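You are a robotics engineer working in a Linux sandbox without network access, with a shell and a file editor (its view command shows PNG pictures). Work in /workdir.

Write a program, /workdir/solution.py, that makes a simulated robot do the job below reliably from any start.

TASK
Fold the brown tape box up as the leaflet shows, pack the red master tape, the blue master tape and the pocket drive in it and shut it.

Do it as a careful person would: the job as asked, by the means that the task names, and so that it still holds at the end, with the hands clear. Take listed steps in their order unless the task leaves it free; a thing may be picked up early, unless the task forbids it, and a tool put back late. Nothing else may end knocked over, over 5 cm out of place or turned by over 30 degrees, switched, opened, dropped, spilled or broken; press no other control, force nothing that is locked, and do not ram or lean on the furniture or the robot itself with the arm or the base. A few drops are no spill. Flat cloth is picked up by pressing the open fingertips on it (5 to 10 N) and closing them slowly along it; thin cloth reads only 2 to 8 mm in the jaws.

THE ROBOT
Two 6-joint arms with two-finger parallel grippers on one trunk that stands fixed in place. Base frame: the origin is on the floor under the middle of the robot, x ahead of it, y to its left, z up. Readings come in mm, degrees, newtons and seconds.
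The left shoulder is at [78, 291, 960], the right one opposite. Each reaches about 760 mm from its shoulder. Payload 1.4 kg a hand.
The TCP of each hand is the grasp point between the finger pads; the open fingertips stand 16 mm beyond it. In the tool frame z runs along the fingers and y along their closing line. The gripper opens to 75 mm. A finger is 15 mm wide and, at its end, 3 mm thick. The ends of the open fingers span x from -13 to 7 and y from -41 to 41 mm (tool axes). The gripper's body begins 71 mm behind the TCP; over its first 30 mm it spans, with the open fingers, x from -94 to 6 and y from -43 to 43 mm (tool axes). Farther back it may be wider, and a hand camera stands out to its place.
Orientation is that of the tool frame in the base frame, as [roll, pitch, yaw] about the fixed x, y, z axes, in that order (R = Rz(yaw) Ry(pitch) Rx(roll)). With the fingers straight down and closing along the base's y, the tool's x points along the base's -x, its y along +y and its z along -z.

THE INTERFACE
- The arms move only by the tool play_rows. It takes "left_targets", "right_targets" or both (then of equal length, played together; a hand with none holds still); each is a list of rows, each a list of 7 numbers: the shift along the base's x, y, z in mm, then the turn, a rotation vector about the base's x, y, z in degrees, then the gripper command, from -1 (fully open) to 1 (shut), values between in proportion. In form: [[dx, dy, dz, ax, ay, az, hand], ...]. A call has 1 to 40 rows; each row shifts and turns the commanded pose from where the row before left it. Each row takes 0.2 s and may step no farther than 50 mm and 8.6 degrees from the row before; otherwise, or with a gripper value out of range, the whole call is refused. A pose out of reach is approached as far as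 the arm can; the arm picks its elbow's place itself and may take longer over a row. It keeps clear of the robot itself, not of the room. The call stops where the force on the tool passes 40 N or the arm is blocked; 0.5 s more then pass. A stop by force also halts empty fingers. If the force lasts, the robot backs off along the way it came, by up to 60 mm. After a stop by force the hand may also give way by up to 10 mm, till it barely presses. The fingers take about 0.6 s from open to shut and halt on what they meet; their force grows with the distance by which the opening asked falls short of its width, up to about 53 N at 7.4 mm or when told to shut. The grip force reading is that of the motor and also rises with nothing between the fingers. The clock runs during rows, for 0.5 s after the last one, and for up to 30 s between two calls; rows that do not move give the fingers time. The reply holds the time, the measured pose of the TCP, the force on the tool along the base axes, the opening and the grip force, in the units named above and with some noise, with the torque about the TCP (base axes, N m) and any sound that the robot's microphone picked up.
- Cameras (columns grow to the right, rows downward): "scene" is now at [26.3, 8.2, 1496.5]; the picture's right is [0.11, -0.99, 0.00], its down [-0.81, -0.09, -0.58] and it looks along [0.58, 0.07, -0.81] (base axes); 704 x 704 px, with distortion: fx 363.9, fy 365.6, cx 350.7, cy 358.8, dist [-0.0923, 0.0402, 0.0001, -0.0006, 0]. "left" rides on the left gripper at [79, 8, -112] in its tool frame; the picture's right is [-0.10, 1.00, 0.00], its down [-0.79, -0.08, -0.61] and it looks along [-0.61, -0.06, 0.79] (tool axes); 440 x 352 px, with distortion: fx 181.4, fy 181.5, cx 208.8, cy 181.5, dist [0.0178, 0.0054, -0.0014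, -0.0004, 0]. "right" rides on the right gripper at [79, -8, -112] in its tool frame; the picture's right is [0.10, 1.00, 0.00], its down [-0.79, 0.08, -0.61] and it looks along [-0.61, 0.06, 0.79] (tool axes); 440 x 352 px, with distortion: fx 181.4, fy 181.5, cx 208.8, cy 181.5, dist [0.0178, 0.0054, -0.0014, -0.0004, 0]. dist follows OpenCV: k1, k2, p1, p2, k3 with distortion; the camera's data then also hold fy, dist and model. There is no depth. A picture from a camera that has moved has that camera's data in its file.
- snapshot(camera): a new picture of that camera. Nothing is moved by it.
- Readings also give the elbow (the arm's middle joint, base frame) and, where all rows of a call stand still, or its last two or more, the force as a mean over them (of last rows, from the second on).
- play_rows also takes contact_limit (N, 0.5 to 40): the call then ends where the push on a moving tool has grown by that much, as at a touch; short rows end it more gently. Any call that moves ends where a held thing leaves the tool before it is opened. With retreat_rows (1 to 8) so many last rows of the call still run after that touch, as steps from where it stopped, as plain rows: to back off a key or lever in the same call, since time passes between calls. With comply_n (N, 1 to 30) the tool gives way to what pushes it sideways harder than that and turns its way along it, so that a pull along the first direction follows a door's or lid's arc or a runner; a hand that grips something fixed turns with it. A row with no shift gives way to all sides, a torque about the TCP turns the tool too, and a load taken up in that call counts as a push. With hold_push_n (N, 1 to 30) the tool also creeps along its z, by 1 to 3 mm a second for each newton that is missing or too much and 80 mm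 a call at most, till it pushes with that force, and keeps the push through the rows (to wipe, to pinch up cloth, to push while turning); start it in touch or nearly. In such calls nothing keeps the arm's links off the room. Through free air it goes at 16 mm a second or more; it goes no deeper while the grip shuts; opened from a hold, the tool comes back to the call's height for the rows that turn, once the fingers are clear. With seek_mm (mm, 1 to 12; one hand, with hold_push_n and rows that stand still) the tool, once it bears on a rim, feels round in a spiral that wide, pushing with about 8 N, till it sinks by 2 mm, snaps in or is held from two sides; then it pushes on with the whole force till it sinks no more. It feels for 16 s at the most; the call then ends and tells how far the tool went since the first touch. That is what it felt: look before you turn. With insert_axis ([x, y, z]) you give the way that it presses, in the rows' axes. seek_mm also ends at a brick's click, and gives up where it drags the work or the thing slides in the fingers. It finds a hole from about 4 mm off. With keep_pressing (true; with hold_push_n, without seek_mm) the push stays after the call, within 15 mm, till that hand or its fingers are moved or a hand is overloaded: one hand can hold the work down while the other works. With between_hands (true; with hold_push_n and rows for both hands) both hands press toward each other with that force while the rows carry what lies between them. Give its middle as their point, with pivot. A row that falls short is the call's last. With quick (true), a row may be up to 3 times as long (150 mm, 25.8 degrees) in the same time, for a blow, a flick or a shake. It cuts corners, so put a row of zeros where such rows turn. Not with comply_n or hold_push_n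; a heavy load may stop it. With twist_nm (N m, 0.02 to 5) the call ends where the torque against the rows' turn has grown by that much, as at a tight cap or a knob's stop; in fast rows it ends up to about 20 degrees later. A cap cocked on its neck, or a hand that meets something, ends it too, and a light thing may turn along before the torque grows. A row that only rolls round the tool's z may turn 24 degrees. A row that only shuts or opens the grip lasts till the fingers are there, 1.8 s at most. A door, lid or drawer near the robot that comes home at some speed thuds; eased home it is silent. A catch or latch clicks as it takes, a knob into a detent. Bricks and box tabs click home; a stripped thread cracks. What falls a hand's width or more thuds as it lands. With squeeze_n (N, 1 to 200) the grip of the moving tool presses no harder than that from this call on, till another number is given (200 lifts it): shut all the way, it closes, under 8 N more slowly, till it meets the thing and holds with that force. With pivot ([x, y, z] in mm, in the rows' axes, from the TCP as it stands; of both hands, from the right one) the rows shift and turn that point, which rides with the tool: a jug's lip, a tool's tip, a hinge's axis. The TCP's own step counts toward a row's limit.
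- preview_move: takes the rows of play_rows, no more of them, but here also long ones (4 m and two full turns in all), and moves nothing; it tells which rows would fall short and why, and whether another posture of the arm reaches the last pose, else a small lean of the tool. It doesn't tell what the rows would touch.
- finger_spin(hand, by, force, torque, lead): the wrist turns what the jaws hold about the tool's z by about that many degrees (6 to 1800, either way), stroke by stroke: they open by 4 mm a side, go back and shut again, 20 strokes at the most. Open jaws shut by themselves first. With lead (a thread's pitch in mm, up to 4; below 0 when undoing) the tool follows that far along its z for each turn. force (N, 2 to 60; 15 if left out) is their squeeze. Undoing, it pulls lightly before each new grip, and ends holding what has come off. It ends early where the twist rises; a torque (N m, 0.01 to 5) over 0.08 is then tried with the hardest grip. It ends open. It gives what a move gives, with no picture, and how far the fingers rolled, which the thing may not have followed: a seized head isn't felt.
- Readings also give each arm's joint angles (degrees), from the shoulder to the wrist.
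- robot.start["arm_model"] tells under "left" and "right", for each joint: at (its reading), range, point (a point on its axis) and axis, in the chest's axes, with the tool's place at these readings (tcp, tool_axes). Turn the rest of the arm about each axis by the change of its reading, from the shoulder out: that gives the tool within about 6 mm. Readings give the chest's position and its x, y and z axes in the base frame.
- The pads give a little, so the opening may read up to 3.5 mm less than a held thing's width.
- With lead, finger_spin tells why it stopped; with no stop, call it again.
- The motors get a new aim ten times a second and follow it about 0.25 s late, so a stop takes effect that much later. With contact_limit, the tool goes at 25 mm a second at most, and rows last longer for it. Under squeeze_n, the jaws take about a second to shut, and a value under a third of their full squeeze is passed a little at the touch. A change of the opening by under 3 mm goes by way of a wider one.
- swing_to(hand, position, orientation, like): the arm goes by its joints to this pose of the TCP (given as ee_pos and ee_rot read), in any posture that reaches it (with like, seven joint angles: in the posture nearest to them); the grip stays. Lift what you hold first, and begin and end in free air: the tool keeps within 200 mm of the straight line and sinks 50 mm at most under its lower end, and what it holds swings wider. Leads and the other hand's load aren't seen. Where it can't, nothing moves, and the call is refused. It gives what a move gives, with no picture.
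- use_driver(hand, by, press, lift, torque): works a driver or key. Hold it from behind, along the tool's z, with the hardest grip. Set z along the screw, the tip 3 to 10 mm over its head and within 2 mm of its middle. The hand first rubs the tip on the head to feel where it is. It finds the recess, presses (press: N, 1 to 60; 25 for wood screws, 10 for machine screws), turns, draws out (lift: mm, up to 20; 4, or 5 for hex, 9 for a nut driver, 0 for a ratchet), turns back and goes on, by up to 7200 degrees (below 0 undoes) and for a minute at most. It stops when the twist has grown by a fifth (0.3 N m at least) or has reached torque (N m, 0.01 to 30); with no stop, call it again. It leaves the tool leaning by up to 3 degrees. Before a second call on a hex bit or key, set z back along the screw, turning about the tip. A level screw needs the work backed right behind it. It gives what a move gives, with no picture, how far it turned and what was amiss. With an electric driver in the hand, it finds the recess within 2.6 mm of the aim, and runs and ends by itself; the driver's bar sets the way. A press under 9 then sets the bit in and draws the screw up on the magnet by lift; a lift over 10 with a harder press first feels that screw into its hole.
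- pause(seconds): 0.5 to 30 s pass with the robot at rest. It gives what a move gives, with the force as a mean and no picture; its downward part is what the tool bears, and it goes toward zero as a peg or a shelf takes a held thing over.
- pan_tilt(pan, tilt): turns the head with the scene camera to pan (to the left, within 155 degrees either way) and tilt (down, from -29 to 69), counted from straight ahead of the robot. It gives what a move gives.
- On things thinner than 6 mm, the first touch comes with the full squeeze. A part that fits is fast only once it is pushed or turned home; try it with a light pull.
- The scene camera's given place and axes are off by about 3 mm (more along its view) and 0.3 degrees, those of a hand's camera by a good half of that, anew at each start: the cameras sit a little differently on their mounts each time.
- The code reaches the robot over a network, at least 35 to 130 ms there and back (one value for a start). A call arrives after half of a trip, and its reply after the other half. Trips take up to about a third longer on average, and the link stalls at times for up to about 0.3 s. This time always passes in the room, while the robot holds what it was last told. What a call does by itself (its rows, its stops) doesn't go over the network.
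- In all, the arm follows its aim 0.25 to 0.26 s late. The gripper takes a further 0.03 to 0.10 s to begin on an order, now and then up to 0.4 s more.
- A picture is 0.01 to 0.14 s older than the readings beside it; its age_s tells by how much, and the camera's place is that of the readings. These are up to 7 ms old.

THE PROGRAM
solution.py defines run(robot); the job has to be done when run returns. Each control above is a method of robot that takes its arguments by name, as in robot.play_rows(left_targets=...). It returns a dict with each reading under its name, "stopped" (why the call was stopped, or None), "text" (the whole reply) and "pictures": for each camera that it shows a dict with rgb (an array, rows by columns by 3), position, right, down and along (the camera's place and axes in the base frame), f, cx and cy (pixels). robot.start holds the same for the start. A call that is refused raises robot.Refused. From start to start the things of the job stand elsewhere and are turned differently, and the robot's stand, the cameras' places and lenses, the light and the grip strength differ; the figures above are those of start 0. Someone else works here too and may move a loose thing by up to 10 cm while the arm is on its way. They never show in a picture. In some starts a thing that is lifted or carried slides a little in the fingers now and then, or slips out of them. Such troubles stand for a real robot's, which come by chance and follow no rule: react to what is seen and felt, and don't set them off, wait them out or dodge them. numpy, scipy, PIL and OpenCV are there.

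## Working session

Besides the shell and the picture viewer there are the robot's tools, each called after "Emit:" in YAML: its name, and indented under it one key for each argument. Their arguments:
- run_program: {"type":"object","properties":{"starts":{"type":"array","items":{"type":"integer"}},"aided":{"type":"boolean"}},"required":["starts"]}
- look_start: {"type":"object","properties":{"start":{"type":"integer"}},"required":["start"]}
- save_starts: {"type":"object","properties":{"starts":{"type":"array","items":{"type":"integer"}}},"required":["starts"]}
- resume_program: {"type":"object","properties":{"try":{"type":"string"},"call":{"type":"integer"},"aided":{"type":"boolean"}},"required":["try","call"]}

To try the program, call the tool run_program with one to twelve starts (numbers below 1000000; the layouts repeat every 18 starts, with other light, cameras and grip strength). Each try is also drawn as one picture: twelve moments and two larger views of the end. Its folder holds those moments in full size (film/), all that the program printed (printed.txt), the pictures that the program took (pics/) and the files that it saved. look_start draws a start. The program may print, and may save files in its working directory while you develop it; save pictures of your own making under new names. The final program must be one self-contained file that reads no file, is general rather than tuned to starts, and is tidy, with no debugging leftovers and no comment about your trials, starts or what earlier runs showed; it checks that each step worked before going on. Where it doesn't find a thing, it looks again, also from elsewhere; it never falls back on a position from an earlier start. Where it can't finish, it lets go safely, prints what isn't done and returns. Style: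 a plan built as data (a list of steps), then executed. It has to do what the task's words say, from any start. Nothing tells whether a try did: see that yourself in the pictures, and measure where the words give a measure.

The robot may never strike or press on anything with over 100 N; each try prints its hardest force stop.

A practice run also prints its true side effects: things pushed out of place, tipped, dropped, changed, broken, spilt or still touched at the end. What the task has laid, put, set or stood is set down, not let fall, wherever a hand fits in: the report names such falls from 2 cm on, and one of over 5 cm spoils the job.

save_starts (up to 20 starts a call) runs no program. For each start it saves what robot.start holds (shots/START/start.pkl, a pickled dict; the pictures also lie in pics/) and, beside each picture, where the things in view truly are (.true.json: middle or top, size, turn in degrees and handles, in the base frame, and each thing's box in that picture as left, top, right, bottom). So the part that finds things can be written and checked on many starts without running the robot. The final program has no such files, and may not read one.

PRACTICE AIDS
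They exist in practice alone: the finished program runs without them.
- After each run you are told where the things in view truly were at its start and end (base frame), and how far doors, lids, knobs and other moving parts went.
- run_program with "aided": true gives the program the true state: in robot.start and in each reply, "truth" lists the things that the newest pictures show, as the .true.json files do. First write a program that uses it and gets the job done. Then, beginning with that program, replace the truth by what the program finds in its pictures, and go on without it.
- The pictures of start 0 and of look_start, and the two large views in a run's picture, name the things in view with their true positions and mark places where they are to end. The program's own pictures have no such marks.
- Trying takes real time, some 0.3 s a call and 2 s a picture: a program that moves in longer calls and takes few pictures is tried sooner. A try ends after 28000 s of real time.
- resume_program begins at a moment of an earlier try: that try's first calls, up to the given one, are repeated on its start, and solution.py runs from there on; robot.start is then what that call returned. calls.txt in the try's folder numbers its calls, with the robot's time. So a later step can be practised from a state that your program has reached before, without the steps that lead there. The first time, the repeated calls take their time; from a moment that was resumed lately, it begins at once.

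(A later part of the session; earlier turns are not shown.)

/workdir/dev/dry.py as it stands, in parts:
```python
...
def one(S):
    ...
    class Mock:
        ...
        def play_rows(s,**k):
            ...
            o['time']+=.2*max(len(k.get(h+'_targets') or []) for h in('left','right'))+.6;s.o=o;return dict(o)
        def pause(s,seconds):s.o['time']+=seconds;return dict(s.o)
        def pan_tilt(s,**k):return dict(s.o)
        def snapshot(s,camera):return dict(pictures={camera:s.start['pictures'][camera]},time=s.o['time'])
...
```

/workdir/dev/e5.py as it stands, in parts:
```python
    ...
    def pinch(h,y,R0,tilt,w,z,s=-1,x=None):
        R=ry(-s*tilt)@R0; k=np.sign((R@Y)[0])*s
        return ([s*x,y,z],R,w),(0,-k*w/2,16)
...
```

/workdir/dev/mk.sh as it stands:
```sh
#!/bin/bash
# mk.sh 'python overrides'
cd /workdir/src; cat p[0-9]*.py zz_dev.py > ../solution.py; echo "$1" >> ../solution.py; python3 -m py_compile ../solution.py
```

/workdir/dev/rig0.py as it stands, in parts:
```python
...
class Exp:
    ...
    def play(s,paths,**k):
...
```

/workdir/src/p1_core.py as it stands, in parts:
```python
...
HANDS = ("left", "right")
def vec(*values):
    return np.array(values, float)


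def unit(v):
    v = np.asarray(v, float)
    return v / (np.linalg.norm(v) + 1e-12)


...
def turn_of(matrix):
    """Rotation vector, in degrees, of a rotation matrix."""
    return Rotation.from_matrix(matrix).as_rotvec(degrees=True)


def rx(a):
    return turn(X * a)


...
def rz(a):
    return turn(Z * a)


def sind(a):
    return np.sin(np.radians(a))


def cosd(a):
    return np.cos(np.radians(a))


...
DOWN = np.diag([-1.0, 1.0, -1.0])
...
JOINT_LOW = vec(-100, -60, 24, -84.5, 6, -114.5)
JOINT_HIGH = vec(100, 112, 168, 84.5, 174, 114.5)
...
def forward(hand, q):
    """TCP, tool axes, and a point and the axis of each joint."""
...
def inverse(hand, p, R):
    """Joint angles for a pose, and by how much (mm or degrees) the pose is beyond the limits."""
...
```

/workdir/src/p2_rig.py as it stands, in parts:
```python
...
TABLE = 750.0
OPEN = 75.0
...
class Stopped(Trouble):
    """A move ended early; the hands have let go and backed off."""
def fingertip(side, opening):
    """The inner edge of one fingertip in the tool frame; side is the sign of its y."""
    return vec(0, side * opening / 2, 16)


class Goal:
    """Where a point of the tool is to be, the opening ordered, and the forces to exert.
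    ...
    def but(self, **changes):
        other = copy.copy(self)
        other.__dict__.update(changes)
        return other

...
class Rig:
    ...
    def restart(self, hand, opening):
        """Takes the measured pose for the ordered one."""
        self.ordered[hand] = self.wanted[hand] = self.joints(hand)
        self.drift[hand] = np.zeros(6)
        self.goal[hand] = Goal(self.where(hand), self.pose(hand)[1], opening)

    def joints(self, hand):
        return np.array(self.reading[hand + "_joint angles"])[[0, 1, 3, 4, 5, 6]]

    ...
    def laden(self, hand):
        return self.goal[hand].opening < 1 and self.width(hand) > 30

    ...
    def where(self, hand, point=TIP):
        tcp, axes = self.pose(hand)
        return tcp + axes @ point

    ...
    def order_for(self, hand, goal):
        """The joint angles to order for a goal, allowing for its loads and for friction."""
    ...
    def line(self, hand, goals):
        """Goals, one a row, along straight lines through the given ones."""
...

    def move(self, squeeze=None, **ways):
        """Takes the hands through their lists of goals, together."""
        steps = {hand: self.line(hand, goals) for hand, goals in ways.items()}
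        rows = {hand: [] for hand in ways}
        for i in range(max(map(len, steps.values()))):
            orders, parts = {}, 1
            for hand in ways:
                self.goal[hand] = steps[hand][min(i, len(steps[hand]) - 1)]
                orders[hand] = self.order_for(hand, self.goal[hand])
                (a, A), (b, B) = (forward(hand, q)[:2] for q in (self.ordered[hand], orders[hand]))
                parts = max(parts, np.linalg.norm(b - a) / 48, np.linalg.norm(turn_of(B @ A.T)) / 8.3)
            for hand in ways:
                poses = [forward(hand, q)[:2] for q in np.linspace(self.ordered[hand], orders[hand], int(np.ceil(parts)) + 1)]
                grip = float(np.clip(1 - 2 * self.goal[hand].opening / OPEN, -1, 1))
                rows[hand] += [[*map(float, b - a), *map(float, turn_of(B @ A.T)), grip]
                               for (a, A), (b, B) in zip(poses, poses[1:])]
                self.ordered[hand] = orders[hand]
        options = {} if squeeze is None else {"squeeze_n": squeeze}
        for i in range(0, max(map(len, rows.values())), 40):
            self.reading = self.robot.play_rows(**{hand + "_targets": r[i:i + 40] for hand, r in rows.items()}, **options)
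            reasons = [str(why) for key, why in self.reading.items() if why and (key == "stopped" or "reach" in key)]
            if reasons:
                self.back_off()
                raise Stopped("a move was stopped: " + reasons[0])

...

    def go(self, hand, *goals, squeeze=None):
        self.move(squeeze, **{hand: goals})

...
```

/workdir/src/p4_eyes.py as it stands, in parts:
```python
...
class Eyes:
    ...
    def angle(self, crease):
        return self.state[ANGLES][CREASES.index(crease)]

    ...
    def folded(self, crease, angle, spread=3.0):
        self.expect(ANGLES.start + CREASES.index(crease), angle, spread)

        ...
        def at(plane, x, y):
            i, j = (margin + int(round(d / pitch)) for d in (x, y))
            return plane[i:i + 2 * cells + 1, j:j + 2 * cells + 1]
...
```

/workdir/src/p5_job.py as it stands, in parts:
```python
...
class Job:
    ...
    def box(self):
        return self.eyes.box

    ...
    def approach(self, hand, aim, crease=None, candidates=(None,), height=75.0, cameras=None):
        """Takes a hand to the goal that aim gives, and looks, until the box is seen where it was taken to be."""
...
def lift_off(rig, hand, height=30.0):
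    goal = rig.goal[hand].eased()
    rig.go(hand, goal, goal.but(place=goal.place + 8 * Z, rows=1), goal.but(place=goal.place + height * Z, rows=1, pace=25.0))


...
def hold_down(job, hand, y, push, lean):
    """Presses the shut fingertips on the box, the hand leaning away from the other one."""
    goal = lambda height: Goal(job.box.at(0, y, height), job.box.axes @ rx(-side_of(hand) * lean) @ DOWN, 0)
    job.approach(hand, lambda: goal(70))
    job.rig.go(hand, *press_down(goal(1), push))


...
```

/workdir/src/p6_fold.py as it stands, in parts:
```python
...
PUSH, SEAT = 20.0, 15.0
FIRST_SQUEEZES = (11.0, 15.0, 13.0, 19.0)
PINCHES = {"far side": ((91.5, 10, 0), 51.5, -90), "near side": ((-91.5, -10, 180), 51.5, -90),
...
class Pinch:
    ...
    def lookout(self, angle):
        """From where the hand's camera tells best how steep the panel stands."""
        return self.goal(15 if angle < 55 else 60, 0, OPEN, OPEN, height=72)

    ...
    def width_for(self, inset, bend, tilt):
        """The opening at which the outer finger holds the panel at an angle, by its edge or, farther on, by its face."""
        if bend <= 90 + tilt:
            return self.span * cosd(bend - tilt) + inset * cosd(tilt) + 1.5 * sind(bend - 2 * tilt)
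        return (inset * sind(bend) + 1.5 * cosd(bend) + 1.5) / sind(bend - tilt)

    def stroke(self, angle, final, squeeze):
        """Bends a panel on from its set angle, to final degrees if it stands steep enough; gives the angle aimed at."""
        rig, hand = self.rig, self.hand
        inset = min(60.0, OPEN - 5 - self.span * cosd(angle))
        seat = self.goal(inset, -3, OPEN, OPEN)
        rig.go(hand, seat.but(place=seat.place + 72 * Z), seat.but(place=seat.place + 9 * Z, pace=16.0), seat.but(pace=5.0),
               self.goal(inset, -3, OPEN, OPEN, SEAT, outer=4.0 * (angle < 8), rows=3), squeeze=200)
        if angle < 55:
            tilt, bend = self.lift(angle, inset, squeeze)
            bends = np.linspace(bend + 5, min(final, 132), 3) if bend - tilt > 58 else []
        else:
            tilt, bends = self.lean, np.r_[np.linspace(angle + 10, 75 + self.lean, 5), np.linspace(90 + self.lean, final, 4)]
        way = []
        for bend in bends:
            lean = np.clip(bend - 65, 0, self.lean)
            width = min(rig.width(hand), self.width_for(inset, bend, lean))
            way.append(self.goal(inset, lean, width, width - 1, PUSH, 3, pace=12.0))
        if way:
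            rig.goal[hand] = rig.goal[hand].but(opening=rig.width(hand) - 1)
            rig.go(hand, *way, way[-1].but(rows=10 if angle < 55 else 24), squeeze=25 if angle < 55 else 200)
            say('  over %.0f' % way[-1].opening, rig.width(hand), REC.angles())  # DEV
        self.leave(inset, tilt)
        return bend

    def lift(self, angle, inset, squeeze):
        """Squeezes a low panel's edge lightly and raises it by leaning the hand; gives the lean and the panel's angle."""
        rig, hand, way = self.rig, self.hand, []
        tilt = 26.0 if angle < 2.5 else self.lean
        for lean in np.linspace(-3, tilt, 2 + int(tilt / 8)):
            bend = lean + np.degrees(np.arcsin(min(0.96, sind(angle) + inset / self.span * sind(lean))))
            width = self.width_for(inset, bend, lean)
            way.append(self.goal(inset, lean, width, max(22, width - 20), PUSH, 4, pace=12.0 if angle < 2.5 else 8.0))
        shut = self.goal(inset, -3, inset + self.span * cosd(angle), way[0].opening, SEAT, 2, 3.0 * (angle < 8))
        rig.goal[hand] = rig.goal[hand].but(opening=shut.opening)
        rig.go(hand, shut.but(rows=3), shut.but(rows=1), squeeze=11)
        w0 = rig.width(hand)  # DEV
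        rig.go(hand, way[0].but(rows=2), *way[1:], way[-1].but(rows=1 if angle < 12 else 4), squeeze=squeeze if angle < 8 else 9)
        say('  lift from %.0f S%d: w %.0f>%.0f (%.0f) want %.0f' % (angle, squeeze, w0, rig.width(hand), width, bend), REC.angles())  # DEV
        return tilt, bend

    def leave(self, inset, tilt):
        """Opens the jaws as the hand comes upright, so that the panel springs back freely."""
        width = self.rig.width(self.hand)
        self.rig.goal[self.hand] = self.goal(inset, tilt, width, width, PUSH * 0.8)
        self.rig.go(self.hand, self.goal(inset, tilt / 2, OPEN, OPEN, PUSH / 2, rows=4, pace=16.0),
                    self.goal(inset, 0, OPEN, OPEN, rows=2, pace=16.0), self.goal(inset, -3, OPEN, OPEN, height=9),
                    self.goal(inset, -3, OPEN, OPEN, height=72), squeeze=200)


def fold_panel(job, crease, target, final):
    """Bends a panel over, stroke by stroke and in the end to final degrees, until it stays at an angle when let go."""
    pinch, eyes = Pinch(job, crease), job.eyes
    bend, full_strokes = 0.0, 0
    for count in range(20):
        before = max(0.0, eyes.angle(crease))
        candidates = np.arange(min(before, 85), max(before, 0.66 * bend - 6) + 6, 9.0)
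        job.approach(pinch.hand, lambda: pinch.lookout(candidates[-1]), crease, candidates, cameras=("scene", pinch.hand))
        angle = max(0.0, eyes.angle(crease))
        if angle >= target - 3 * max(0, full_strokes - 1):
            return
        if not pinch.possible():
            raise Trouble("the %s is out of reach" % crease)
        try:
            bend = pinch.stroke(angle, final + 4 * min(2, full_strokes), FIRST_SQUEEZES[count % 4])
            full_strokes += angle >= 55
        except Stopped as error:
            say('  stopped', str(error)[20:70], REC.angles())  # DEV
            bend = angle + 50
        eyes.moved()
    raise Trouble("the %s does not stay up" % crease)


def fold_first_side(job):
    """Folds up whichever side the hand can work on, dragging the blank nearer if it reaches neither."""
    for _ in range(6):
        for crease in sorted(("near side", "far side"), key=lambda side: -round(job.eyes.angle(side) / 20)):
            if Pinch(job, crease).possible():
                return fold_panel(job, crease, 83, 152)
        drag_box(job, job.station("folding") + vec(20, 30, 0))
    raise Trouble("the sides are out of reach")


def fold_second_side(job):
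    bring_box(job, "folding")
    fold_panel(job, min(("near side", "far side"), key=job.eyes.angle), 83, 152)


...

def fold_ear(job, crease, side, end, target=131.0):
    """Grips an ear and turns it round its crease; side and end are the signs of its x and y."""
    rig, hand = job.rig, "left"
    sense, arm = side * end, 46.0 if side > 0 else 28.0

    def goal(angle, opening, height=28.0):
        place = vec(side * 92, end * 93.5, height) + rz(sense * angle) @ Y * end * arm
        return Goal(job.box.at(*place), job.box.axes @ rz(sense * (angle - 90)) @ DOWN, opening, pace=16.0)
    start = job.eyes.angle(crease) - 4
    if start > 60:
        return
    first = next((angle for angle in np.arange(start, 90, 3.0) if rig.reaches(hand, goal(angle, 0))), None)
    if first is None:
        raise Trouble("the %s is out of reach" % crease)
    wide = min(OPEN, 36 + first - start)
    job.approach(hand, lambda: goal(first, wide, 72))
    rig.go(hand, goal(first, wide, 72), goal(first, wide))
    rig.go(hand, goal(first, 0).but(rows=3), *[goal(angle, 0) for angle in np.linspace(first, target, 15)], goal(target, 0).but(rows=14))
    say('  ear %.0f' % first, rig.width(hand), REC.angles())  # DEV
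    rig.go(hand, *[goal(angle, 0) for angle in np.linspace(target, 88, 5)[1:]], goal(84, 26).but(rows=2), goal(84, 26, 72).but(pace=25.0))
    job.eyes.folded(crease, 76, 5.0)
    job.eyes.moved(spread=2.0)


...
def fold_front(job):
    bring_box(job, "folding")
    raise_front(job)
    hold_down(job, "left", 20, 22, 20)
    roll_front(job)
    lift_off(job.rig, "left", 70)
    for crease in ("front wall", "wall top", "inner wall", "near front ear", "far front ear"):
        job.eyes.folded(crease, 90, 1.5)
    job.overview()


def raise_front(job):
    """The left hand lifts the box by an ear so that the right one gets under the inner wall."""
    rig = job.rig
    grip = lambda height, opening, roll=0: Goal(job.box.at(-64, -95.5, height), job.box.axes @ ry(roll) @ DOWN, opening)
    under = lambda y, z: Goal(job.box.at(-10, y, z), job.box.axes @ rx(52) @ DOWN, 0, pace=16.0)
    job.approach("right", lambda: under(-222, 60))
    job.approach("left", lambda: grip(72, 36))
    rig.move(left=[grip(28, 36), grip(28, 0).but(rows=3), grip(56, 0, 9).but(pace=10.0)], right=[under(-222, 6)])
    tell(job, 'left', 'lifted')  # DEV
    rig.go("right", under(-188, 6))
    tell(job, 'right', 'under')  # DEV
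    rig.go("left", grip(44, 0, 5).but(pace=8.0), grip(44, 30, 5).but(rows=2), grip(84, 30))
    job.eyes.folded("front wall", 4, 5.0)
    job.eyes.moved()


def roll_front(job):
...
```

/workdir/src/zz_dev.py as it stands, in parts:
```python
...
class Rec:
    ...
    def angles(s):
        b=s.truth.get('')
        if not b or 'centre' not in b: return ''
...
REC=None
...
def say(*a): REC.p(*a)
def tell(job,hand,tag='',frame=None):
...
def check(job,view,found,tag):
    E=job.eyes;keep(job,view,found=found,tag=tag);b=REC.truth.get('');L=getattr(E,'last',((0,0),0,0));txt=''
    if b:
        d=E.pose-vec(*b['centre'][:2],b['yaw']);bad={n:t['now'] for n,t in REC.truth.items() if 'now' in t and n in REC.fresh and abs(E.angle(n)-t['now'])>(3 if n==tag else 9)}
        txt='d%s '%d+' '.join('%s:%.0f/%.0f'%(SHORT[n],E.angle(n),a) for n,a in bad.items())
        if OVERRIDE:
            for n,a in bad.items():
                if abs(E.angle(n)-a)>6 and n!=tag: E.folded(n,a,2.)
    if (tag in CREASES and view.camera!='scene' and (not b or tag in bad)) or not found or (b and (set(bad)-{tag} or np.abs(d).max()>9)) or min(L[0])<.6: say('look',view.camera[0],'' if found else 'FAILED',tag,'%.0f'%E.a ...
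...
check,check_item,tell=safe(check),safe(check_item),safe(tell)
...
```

View /workdir/start0/pics/000_scene.png

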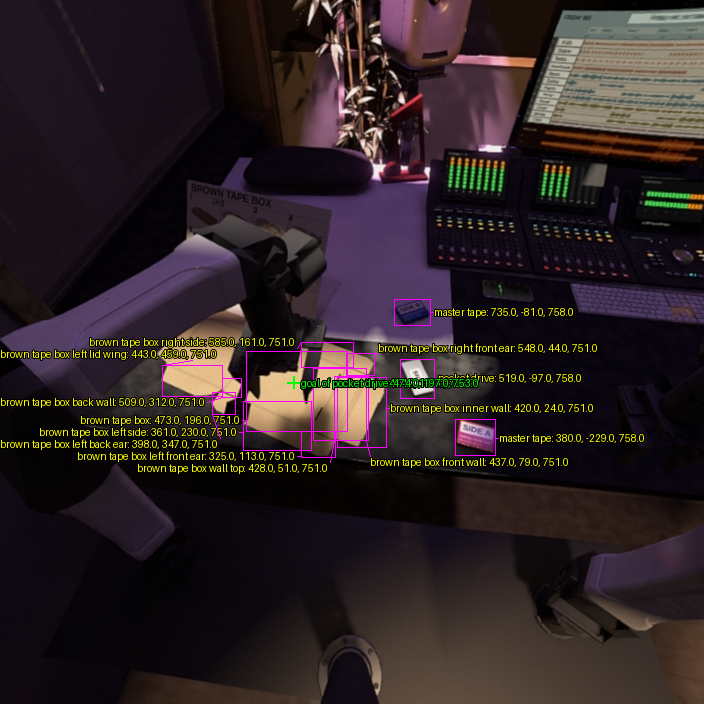

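```bash
cd /workdir; cp -r src /tmp/src_045; python3 - <<'E'
import re
def sub(f,a,b):
    s=open(f).read(); assert a in s,(f,a); open(f,'w').write(s.replace(a,b,1))
def between(f,a,b,new):
    s=open(f).read(); i=s.index(a); j=s.index(b,i); open(f,'w').write(s[:i]+new+s[j:])
f='src/p2_rig.py'
between(f,'    def move(self','    def go(self','''    def play(self, ways, squeeze):
        """Takes the hands through their lists of goals, together; gives the reason for an early end, if any."""
        steps = {hand: self.line(hand, goals) for hand, goals in ways.items()}
        rows = {hand: [] for hand in ways}
        for i in range(max(map(len, steps.values()))):
            orders, parts = {}, 1
            for hand in ways:
                self.goal[hand] = steps[hand][min(i, len(steps[hand]) - 1)]
                orders[hand] = self.order_for(hand, self.goal[hand])
                (a, A), (b, B) = (forward(hand, q)[:2] for q in (self.ordered[hand], orders[hand]))
                parts = max(parts, np.linalg.norm(b - a) / 48, np.linalg.norm(turn_of(B @ A.T)) / 8.3)
            for hand in ways:
                poses = [forward(hand, q)[:2] for q in np.linspace(self.ordered[hand], orders[hand], int(np.ceil(parts)) + 1)]
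                grip = float(np.clip(1 - 2 * self.goal[hand].opening / OPEN, -1, 1))
                rows[hand] += [[*map(float, b - a), *map(float, turn_of(B @ A.T)), grip]
                               for (a, A), (b, B) in zip(poses, poses[1:])]
                self.ordered[hand] = orders[hand]
        options = {} if squeeze is None else {"squeeze_n": squeeze}
        for i in range(0, max(map(len, rows.values())), 40):
            self.reading = self.robot.play_rows(**{hand + "_targets": r[i:i + 40] for hand, r in rows.items()}, **options)
            for key, why in self.reading.items():
                if why and (key == "stopped" or "reach" in key):
                    return str(why)
        return None

    def move(self, squeeze=None, **ways):
        why = self.play(ways, squeeze)
        if why:
            self.back_off()
            raise Stopped("a move was stopped: " + why)

    def back_off(self):
        """After a stop the ordered poses are unknown: lets go of the box, draws the hands back and orders them anew."""
        for hand in HANDS:
            for _ in range(4):
                if self.where(hand)[2] > TABLE + 62:
                    break
                opening = 0 if self.laden(hand) else OPEN if self.width(hand) > 20 else 26
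                self.restart(hand, opening)
                here = self.goal[hand]
                back = here.but(place=here.place + 62 * unit(Z - 2 * here.axes[:, 2]), pace=14.0)
                self.play({hand: [here.but(rows=3), back, back.but(rows=2)]}, 200)
            q = np.clip(self.joints(hand), JOINT_LOW + 3, JOINT_HIGH - 3)
            tcp, axes, _, _ = forward(hand, q)
            tcp = vec(max(tcp[0], 245), tcp[1], tcp[2] + 8)
            self.reading = self.robot.swing_to(hand=hand, position=tcp.tolist(), like=np.insert(q, 2, 0).tolist(),
                                               orientation=Rotation.from_matrix(axes).as_euler("xyz", degrees=True).tolist())
            self.restart(hand, self.goal[hand].opening)
            self.ordered[hand] = inverse(hand, tcp, axes)[0]
            say('  resync', hand, (self.ordered[hand] - self.joints(hand)).round(2).tolist(), self.reading['stopped'])  # DEV

''')
f='src/p6_fold.py'
sub(f,'FIRST_SQUEEZES = (11.0, 15.0, 13.0, 19.0)','FIRST_SQUEEZES = (9.0, 12.0, 10.0, 15.0)')
sub(f,"return self.goal(15 if angle < 55 else 60, 0, OPEN, OPEN, height=72)","return self.goal(15 if angle < 50 else 60, 0, OPEN, OPEN, height=72)")
sub(f,"inset = min(60.0, OPEN - 5 - self.span * cosd(angle))","inset = min(60.0, OPEN - 5 - self.span * cosd(angle) - 7 * np.clip((angle - 15) / 30, 0, 1))")
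between(f,'    def lift(self','    def leave(self','''    def lift(self, angle, inset, squeeze):
        """Squeezes a low panel's edge lightly and raises it by leaning the hand; gives the lean and the panel's angle."""
        rig, hand, way = self.rig, self.hand, []
        tilt, edge = 26.0 if angle < 2.5 else self.lean, self.span * cosd(angle)
        shut = self.goal(inset, -3, inset + edge, inset + edge - 12, SEAT, 2, 3.0 * (angle < 8))
        rig.goal[hand] = rig.goal[hand].but(opening=shut.opening)
        rig.go(hand, shut.but(rows=3), shut.but(rows=1), squeeze=11)
        w0 = rig.width(hand)  # DEV
        extra = np.clip(rig.width(hand) - inset - edge, -6, 6)
        for lean in np.linspace(-3, tilt, 2 + int(tilt / 8)):
            bend = lean + np.degrees(np.arcsin(min(0.96, sind(angle) + inset / self.span * sind(lean))))
            width = self.width_for(inset, bend, lean) + extra
            way.append(self.goal(inset, lean, width, width - 7, PUSH, 4, pace=12.0 if angle < 2.5 else 8.0))
        rig.go(hand, way[0].but(rows=2), *way[1:], way[-1].but(rows=1 if angle < 12 else 6), squeeze=squeeze if angle < 8 else 7)
        say('  lift from %.0f S%d: w %.0f>%.0f (%.0f) want %.0f' % (angle, squeeze, w0, rig.width(hand), width, bend), REC.angles())  # DEV
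        return tilt, bend

''')
sub(f,"candidates = np.arange(min(before, 85), max(before, 0.66 * bend - 6) + 6, 9.0)\n        job.approach(pinch.hand, lambda: pinch.lookout(candidates[-1])",
 "likely = max(before, min(92, 0.62 * (bend - 13)))\n        candidates = np.arange(likely + 4, min(before, 85) - 10, -9.0).clip(0)\n        job.approach(pinch.hand, lambda: pinch.lookout(likely)")
s=open(f).read().replace('crease, 83, 152)','crease, 79, 150)').replace('key=job.eyes.angle), 83, 152)','key=job.eyes.angle), 79, 150)').replace('target=131.0','target=146.0').replace('job.eyes.folded(crease, 76, 5.0)','job.eyes.folded(crease, 83, 5.0)');open(f,'w').write(s)
sub(f,'''    hold_down(job, "left", 20, 22, 20)
    roll_front(job)
    lift_off(job.rig, "left", 70)
''','''    hold_square(job)
    roll_front(job)
    held = job.rig.goal["left"]
    job.rig.go("left", held.but(opening=OPEN, rows=2))
    lift_off(job.rig, "left", 70)
''')
sub(f,'def raise_front(job):','''def hold_square(job):
    """One left fingertip holds the base down while the other finger holds the near side upright, as a stop for the front wall."""
    def goal(height, width, push=0.0, **timing):
        axes = job.box.axes @ rx(-18) @ rz(-90) @ DOWN
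        inner = fingertip(np.sign(axes[:, 1] @ job.box.axes[:, 0]), width)
        return Goal(job.box.at(-35, 45, height), axes, width, inner, [(inner, -push * Z)], **timing)
    job.approach("left", lambda: goal(72, OPEN))
    job.rig.go("left", goal(72, OPEN), goal(12, OPEN, pace=16.0), goal(1, OPEN, pace=6.0), goal(1, OPEN, 20, rows=4), goal(1, SQW, 20, rows=5))
    REC.snapshot(camera='left')  # DEV
    tell(job, 'left', 'square')  # DEV


SQW = 56


def raise_front(job):''')
f='src/zz_dev.py'
sub(f,"if abs(E.angle(n)-a)>6 and n!=tag: E.folded(n,a,2.)","if abs(E.angle(n)-a)>6 and (n!=tag or OVERRIDE>1): E.folded(n,a,2.)\n            if OVERRIDE>1 and np.abs(d).max()>10: E.state[:3]-=d")
f='dev/dry.py'
sub(f,"        def pause(","""        def swing_to(s,hand,position,orientation,like=None):
            s.P[hand]=[np.array(position),G['Rotation'].from_euler('xyz',orientation,degrees=True).as_matrix()];return s.play_rows(**{hand+'_targets':[[0]*6+[1-s.o[hand+'_grip_width']/37.5]]})
        def pause(""")
E
dev/mk.sh 'OVERRIDE=2;STOP=6'; python3 dev/dry.py 16 14 4 12
```

```text
16  350 put put near side far side {}
14  332 put far side near side {}
4  308 near side far side {}
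12  312 far side near side {}
```

Emit:
run_program:
  starts: [4,14,12]
  aided: true

```text
start 4: the program ran to its end; ended at 594 s after 325 calls; force stops 0; side effects: none; picture: runs/046_start4/film.png
truly, at the start (base frame, mm): brown tape box middle [394.0, 42.0, 752.0], turned 13.0 degrees; master tape middle [416.0, -272.0, 758.0], turned -10.0 degrees; brown tape box inside top [394.0, 43.0, 753.0], turned 13.0 degrees; master tape middle [473.0, -385.0, 758.0], turned -96.0 degrees; pocket drive middle [329.0, -387.0, 758.0], turned -90.0 degrees; brown tape box left side middle [280.0, 16.0, 752.0], turned to -0.0 degrees (shut 90.0, open 0.0); brown tape box left front ear middle [306.0, -103.0, 752.0], turned to -0.0 degrees (shut 90.0, open 0.0); brown tape box left back ear middle [253.0, 135.0, 752.0], turned to -0.0 degrees (shut 90.0, open 0.0); brown tape box front wall middle [420.0, -78.0, 752.0], turned to -0.0 degrees (shut 90.0, open 0.0); brown tape box wall top middle [427.0, -106.0, 752.0], turned to -0.0 degrees (shut 90.0, open 0.0); brown tape box inner wall middle [433.0, -134.0, 752.0], turned to 0.0 degrees (shut 90.0, open 0.0); brown tape box back wall middle [367.0, 161.0, 752.0], turned to -0.1 degrees (shut 90.0, open 0.0); brown tape box right side middle [508.0, 67.0, 752.0], turned to -0.0 degrees (shut 90.0, open 0.0); brown tape box right front ear middle [535.0, -52.0, 752.0], turned to -0.0 degrees (shut 90.0, open 0.0); brown tape box left lid wing middle [237.0, 256.0, 752.0], turned to 0.0 degrees (shut 90.0, open 0.0); brown tape box right back ear middle [482.0, 186.0, 752.0], turned to -0.0 degrees (shut 90.0, open 0.0)
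truly, at the end (base frame, mm): brown tape box middle [399.0, 143.0, 751.0], turned 6.0 degrees; master tape middle [416.0, -272.0, 758.0], turned -10.0 degrees; brown tape box inside top [399.0, 145.0, 753.0], turned 6.0 degrees; master tape middle [473.0, -385.0, 758.0], turned -96.0 degrees; pocket drive middle [329.0, -387.0, 758.0], turned -90.0 degrees; brown tape box left lid wing middle [269.0, 374.0, 752.0], turned to 0.1 degrees (shut 90.0, open 0.0); brown tape box lid flap middle [364.0, 493.0, 752.0], turned to 0.1 degrees (shut 90.0, open 0.0); brown tape box lid middle [375.0, 381.0, 751.0], turned to 0.0 degrees (shut 90.0, open 0.0); brown tape box left back ear middle [323.0, 233.0, 781.0], turned to 81.8 degrees (shut 90.0, open 0.0); brown tape box back wall middle [387.0, 265.0, 751.0], turned to -0.0 degrees (shut 90.0, open 0.0); brown tape box right lid wing middle [482.0, 395.0, 752.0], turned to 0.1 degrees (shut 90.0, open 0.0); brown tape box right back ear middle [457.0, 246.0, 781.0], turned to 82.6 degrees (shut 90.0, open 0.0); brown tape box left side middle [304.0, 134.0, 777.0], turned to 81.5 degrees (shut 90.0, open 0.0)
truly, parts that move: brown tape box left side turns from 90 (shut) to 0 (open) degrees: -0 at the start, -0 to 139.1 on the way, 81.5 at the end; brown tape box left front ear turns from 90 (shut) to 0 (open) degrees: -0 at the start, -9.3 to 145.5 on the way, 82.4 at the end; brown tape box left back ear turns from 90 (shut) to 0 (open) degrees: -0 at the start, -9.3 to 144.9 on the way, 81.8 at the end; brown tape box front wall turns from 90 (shut) to 0 (open) degrees: -0 at the start, -0.1 to 90.6 on the way, 33.4 at the end; brown tape box wall top turns from 90 (shut) to 0 (open) degrees: -0 at the start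, -0.2 to 43.6 on the way, 22.2 at the end; brown tape box inner wall turns from 90 (shut) to 0 (open) degrees: 0 at the start, -0.1 to 88.7 on the way, 52.8 at the end; brown tape box back wall turns from 90 (shut) to 0 (open) degrees: -0.1 at the start, -1.5 to 1.7 on the way, -0 at the end; brown tape box right side turns from 90 (shut) to 0 (open) degrees: -0 at the start, -0 to 139.7 on the way, 81.2 at the end
trouble: a move was stopped: stopped in row 1 (right hand): the held thing left the tool; the commanded pose is now the measured one
The box is folded, packed and shut.

start 14: the program ran to its end; ended at 634 s after 352 calls; force stops 6, the hardest at 45 N; side effects: none; picture: runs/046_start14/film.png
truly, at the start (base frame, mm): brown tape box middle [331.0, 69.0, 751.0], turned 7.0 degrees; master tape middle [359.0, -167.0, 760.0], turned -66.0 degrees; brown tape box inside top [331.0, 70.0, 753.0], turned 7.0 degrees; master tape middle [283.0, -289.0, 758.0], turned 136.0 degrees; pocket drive middle [508.0, -250.0, 760.0], turned 91.0 degrees; brown tape box left side middle [215.0, 54.0, 751.0], turned to -0.0 degrees (shut 90.0, open 0.0); brown tape box front wall middle [347.0, -53.0, 751.0], turned to -0.0 degrees (shut 90.0, open 0.0); brown tape box left front ear middle [231.0, -68.0, 751.0], turned to -0.0 degrees (shut 90.0, open 0.0); brown tape box back wall middle [316.0, 190.0, 751.0], turned to 0.0 degrees (shut 90.0, open 0.0); brown tape box left back ear middle [200.0, 175.0, 751.0], turned to 0.0 degrees (shut 90.0, open 0.0); brown tape box wall top middle [350.0, -81.0, 751.0], turned to -0.0 degrees (shut 90.0, open 0.0); brown tape box right side middle [448.0, 83.0, 751.0], turned to -0.0 degrees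 (shut 90.0, open 0.0); brown tape box inner wall middle [354.0, -110.0, 751.0], turned to 0.0 degrees (shut 90.0, open 0.0); brown tape box right front ear middle [463.0, -38.0, 751.0], turned to -0.0 degrees (shut 90.0, open 0.0); brown tape box right back ear middle [432.0, 204.0, 751.0], turned to 0.0 degrees (shut 90.0, open 0.0); brown tape box lid middle [302.0, 306.0, 751.0], turned to 0.0 degrees (shut 90.0, open 0.0)
truly, at the end (base frame, mm): brown tape box middle [386.0, 142.0, 751.0], turned 7.0 degrees; master tape middle [401.0, -225.0, 758.0], turned -1.0 degrees; brown tape box inside top [385.0, 144.0, 753.0], turned 7.0 degrees; master tape middle [283.0, -289.0, 758.0], turned 136.0 degrees; pocket drive middle [508.0, -250.0, 760.0], turned 91.0 degrees; brown tape box inner wall middle [400.0, 30.0, 815.0], turned to 57.6 degrees (shut 90.0, open 0.0); brown tape box left back ear middle [306.0, 230.0, 781.0], turned to 82.3 degrees (shut 90.0, open 0.0); brown tape box wall top middle [402.0, 13.0, 794.0], turned to 27.2 degrees (shut 90.0, open 0.0); brown tape box left side middle [291.0, 130.0, 777.0], turned to 80.6 degrees (shut 90.0, open 0.0); brown tape box left front ear middle [331.0, 37.0, 781.0], turned to 82.4 degrees (shut 90.0, open 0.0); brown tape box front wall middle [400.0, 30.0, 771.0], turned to 50.6 degrees (shut 90.0, open 0.0); brown tape box right front ear middle [463.0, 53.0, 780.0], turned to 82.1 degrees (shut 90.0, open 0.0); brown tape box back wall middle [371.0, 263.0, 751.0], turned to 0.0 degrees (shut 90.0, open 0.0); brown tape box right back ear middle [440.0, 247.0, 780.0], turned to 82.0 degrees (shut 90.0, open 0.0); brown tape box right side middle [480.0, 154.0, 777.0], turned to 82.9 degrees (shut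 90.0, open 0.0); brown tape box left lid wing middle [249.0, 369.0, 752.0], turned to 0.6 degrees (shut 90.0, open 0.0)
truly, parts that move: brown tape box left side turns from 90 (shut) to 0 (open) degrees: -0 at the start, -0 to 137.6 on the way, 80.6 at the end; brown tape box front wall turns from 90 (shut) to 0 (open) degrees: -0 at the start, -5.4 to 90.6 on the way, 50.6 at the end; brown tape box left front ear turns from 90 (shut) to 0 (open) degrees: -0 at the start, -6.2 to 145.1 on the way, 82.4 at the end; brown tape box back wall turns from 90 (shut) to 0 (open) degrees: 0 at the start, -0.8 to 12.6 on the way, 0 at the end; brown tape box left back ear turns from 90 (shut) to 0 (open) degrees: 0 at the start, -6.2 to 145.7 on the way, 82.3 at the end; brown tape box wall top turns from 90 (shut) to 0 (open) degrees: -0 at the start, -0.2 to 92.5 on the way, 27.2 at the end; brown tape box right side turns from 90 (shut) to 0 (open) degrees: -0 at the start, -0 to 141 on the way, 82.9 at the end; brown tape box inner wall turns from 90 (shut) to 0 (open) degrees: 0 at the start, -0.1 to 98 on the way, 57.6 at the end
trouble: a move was stopped: row 3 (row 3: the arm would meet the other arm; short by 8.0 mm and 0.0 degrees)
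trouble: it found no way there; nothing moved
trouble: it found no way there; nothing moved
trouble: it found no way there; nothing moved

start 12: the program ran to its end; ended at 320 s after 210 calls; force stops 4, the hardest at 42 N; side effects: none; picture: runs/046_start12/film.png
truly, at the start (base frame, mm): brown tape box middle [363.0, 146.0, 751.0], turned -14.0 degrees; master tape middle [302.0, -277.0, 758.0], turned 100.0 degrees; brown tape box inside top [363.0, 148.0, 753.0], turned -14.0 degrees; master tape middle [303.0, -181.0, 758.0], turned 171.0 degrees; pocket drive middle [416.0, -202.0, 758.0], turned 146.0 degrees; brown tape box left front ear middle [220.0, 55.0, 751.0], turned to -0.0 degrees (shut 90.0, open 0.0); brown tape box wall top middle [327.0, 0.0, 751.0], turned to -0.0 degrees (shut 90.0, open 0.0); brown tape box front wall middle [334.0, 28.0, 751.0], turned to -0.0 degrees (shut 90.0, open 0.0); brown tape box inner wall middle [320.0, -28.0, 751.0], turned to 0.0 degrees (shut 90.0, open 0.0); brown tape box left side middle [249.0, 174.0, 751.0], turned to 0.0 degrees (shut 90.0, open 0.0); brown tape box right front ear middle [448.0, 0.0, 751.0], turned to -0.0 degrees (shut 90.0, open 0.0); brown tape box right side middle [477.0, 119.0, 751.0], turned to 0.0 degrees (shut 90.0, open 0.0); brown tape box left back ear middle [278.0, 292.0, 751.0], turned to 0.0 degrees (shut 90.0, open 0.0); brown tape box back wall middle [391.0, 265.0, 751.0], turned to -0.0 degrees (shut 90.0, open 0.0); brown tape box right back ear middle [505.0, 237.0, 751.0], turned to 0.0 degrees (shut 90.0, open 0.0); brown tape box lid middle [419.0, 379.0, 751.0], turned to 0.0 degrees (shut 90.0, open 0.0)
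truly, at the end (base frame, mm): brown tape box middle [196.0, 232.0, 751.0], turned -28.0 degrees; master tape middle [302.0, -277.0, 758.0], turned 100.0 degrees; brown tape box inside top [197.0, 233.0, 753.0], turned -28.0 degrees; master tape middle [303.0, -181.0, 758.0], turned 171.0 degrees; pocket drive middle [416.0, -202.0, 758.0], turned 146.0 degrees; brown tape box back wall middle [254.0, 339.0, 752.0], turned to 0.0 degrees (shut 90.0, open 0.0); brown tape box right back ear middle [340.0, 293.0, 776.0], turned to -0.9 degrees (shut 90.0, open 0.0); brown tape box right side middle [281.0, 186.0, 777.0], turned to 78.4 degrees (shut 90.0, open 0.0); brown tape box left back ear middle [151.0, 394.0, 752.0], turned to 0.4 degrees (shut 90.0, open 0.0); brown tape box left side middle [93.0, 287.0, 752.0], turned to 0.2 degrees (shut 90.0, open 0.0); brown tape box lid middle [310.0, 442.0, 752.0], turned to -0.0 degrees (shut 90.0, open 0.0); brown tape box front wall middle [138.0, 124.0, 752.0], turned to 0.0 degrees (shut 90.0, open 0.0); brown tape box right front ear middle [224.0, 78.0, 776.0], turned to -0.8 degrees (shut 90.0, open 0.0); brown tape box right lid wing middle [406.0, 395.0, 752.0], turned to 0.1 degrees (shut 90.0, open 0.0); brown tape box left lid wing middle [217.0, 496.0, 752.0], turned to 0.1 degrees (shut 90.0, open 0.0); brown tape box inner wall middle [111.0, 74.0, 751.0], turned to -0.1 degrees (shut 90.0, open 0.0)
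truly, parts that move: brown tape box left front ear turns from 90 (shut) to 0 (open) degrees: -0 at the start, -0 to 0.2 on the way, 0.1 at the end; brown tape box wall top turns from 90 (shut) to 0 (open) degrees: -0 at the start, -0.1 to -0 on the way, -0.1 at the end; brown tape box front wall turns from 90 (shut) to 0 (open) degrees: -0 at the start, -0 to 0.6 on the way, 0 at the end; brown tape box inner wall turns from 90 (shut) to 0 (open) degrees: 0 at the start, -0.1 to 0 on the way, -0.1 at the end; brown tape box left side turns from 90 (shut) to 0 (open) degrees: 0 at the start, 0 to 0.2 on the way, 0.2 at the end; brown tape box right front ear turns from 90 (shut) to 0 (open) degrees: -0 at the start, -0.9 to -0 on the way, -0.8 at the end; brown tape box right side turns from 90 (shut) to 0 (open) degrees: 0 at the start, 0 to 132 on the way, 78.4 at the end; brown tape box left back ear turns from 90 (shut) to 0 (open) degrees: 0 at the start, 0 to 0.4 on the way, 0.4 at the end
trouble: the box is not where it was
trouble: the box is not where it was
trouble: the box is not where it was
Not done: fold up one side; fold up the other side; fold in the ears; roll and lock the front wall (the box is not where it was).
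```

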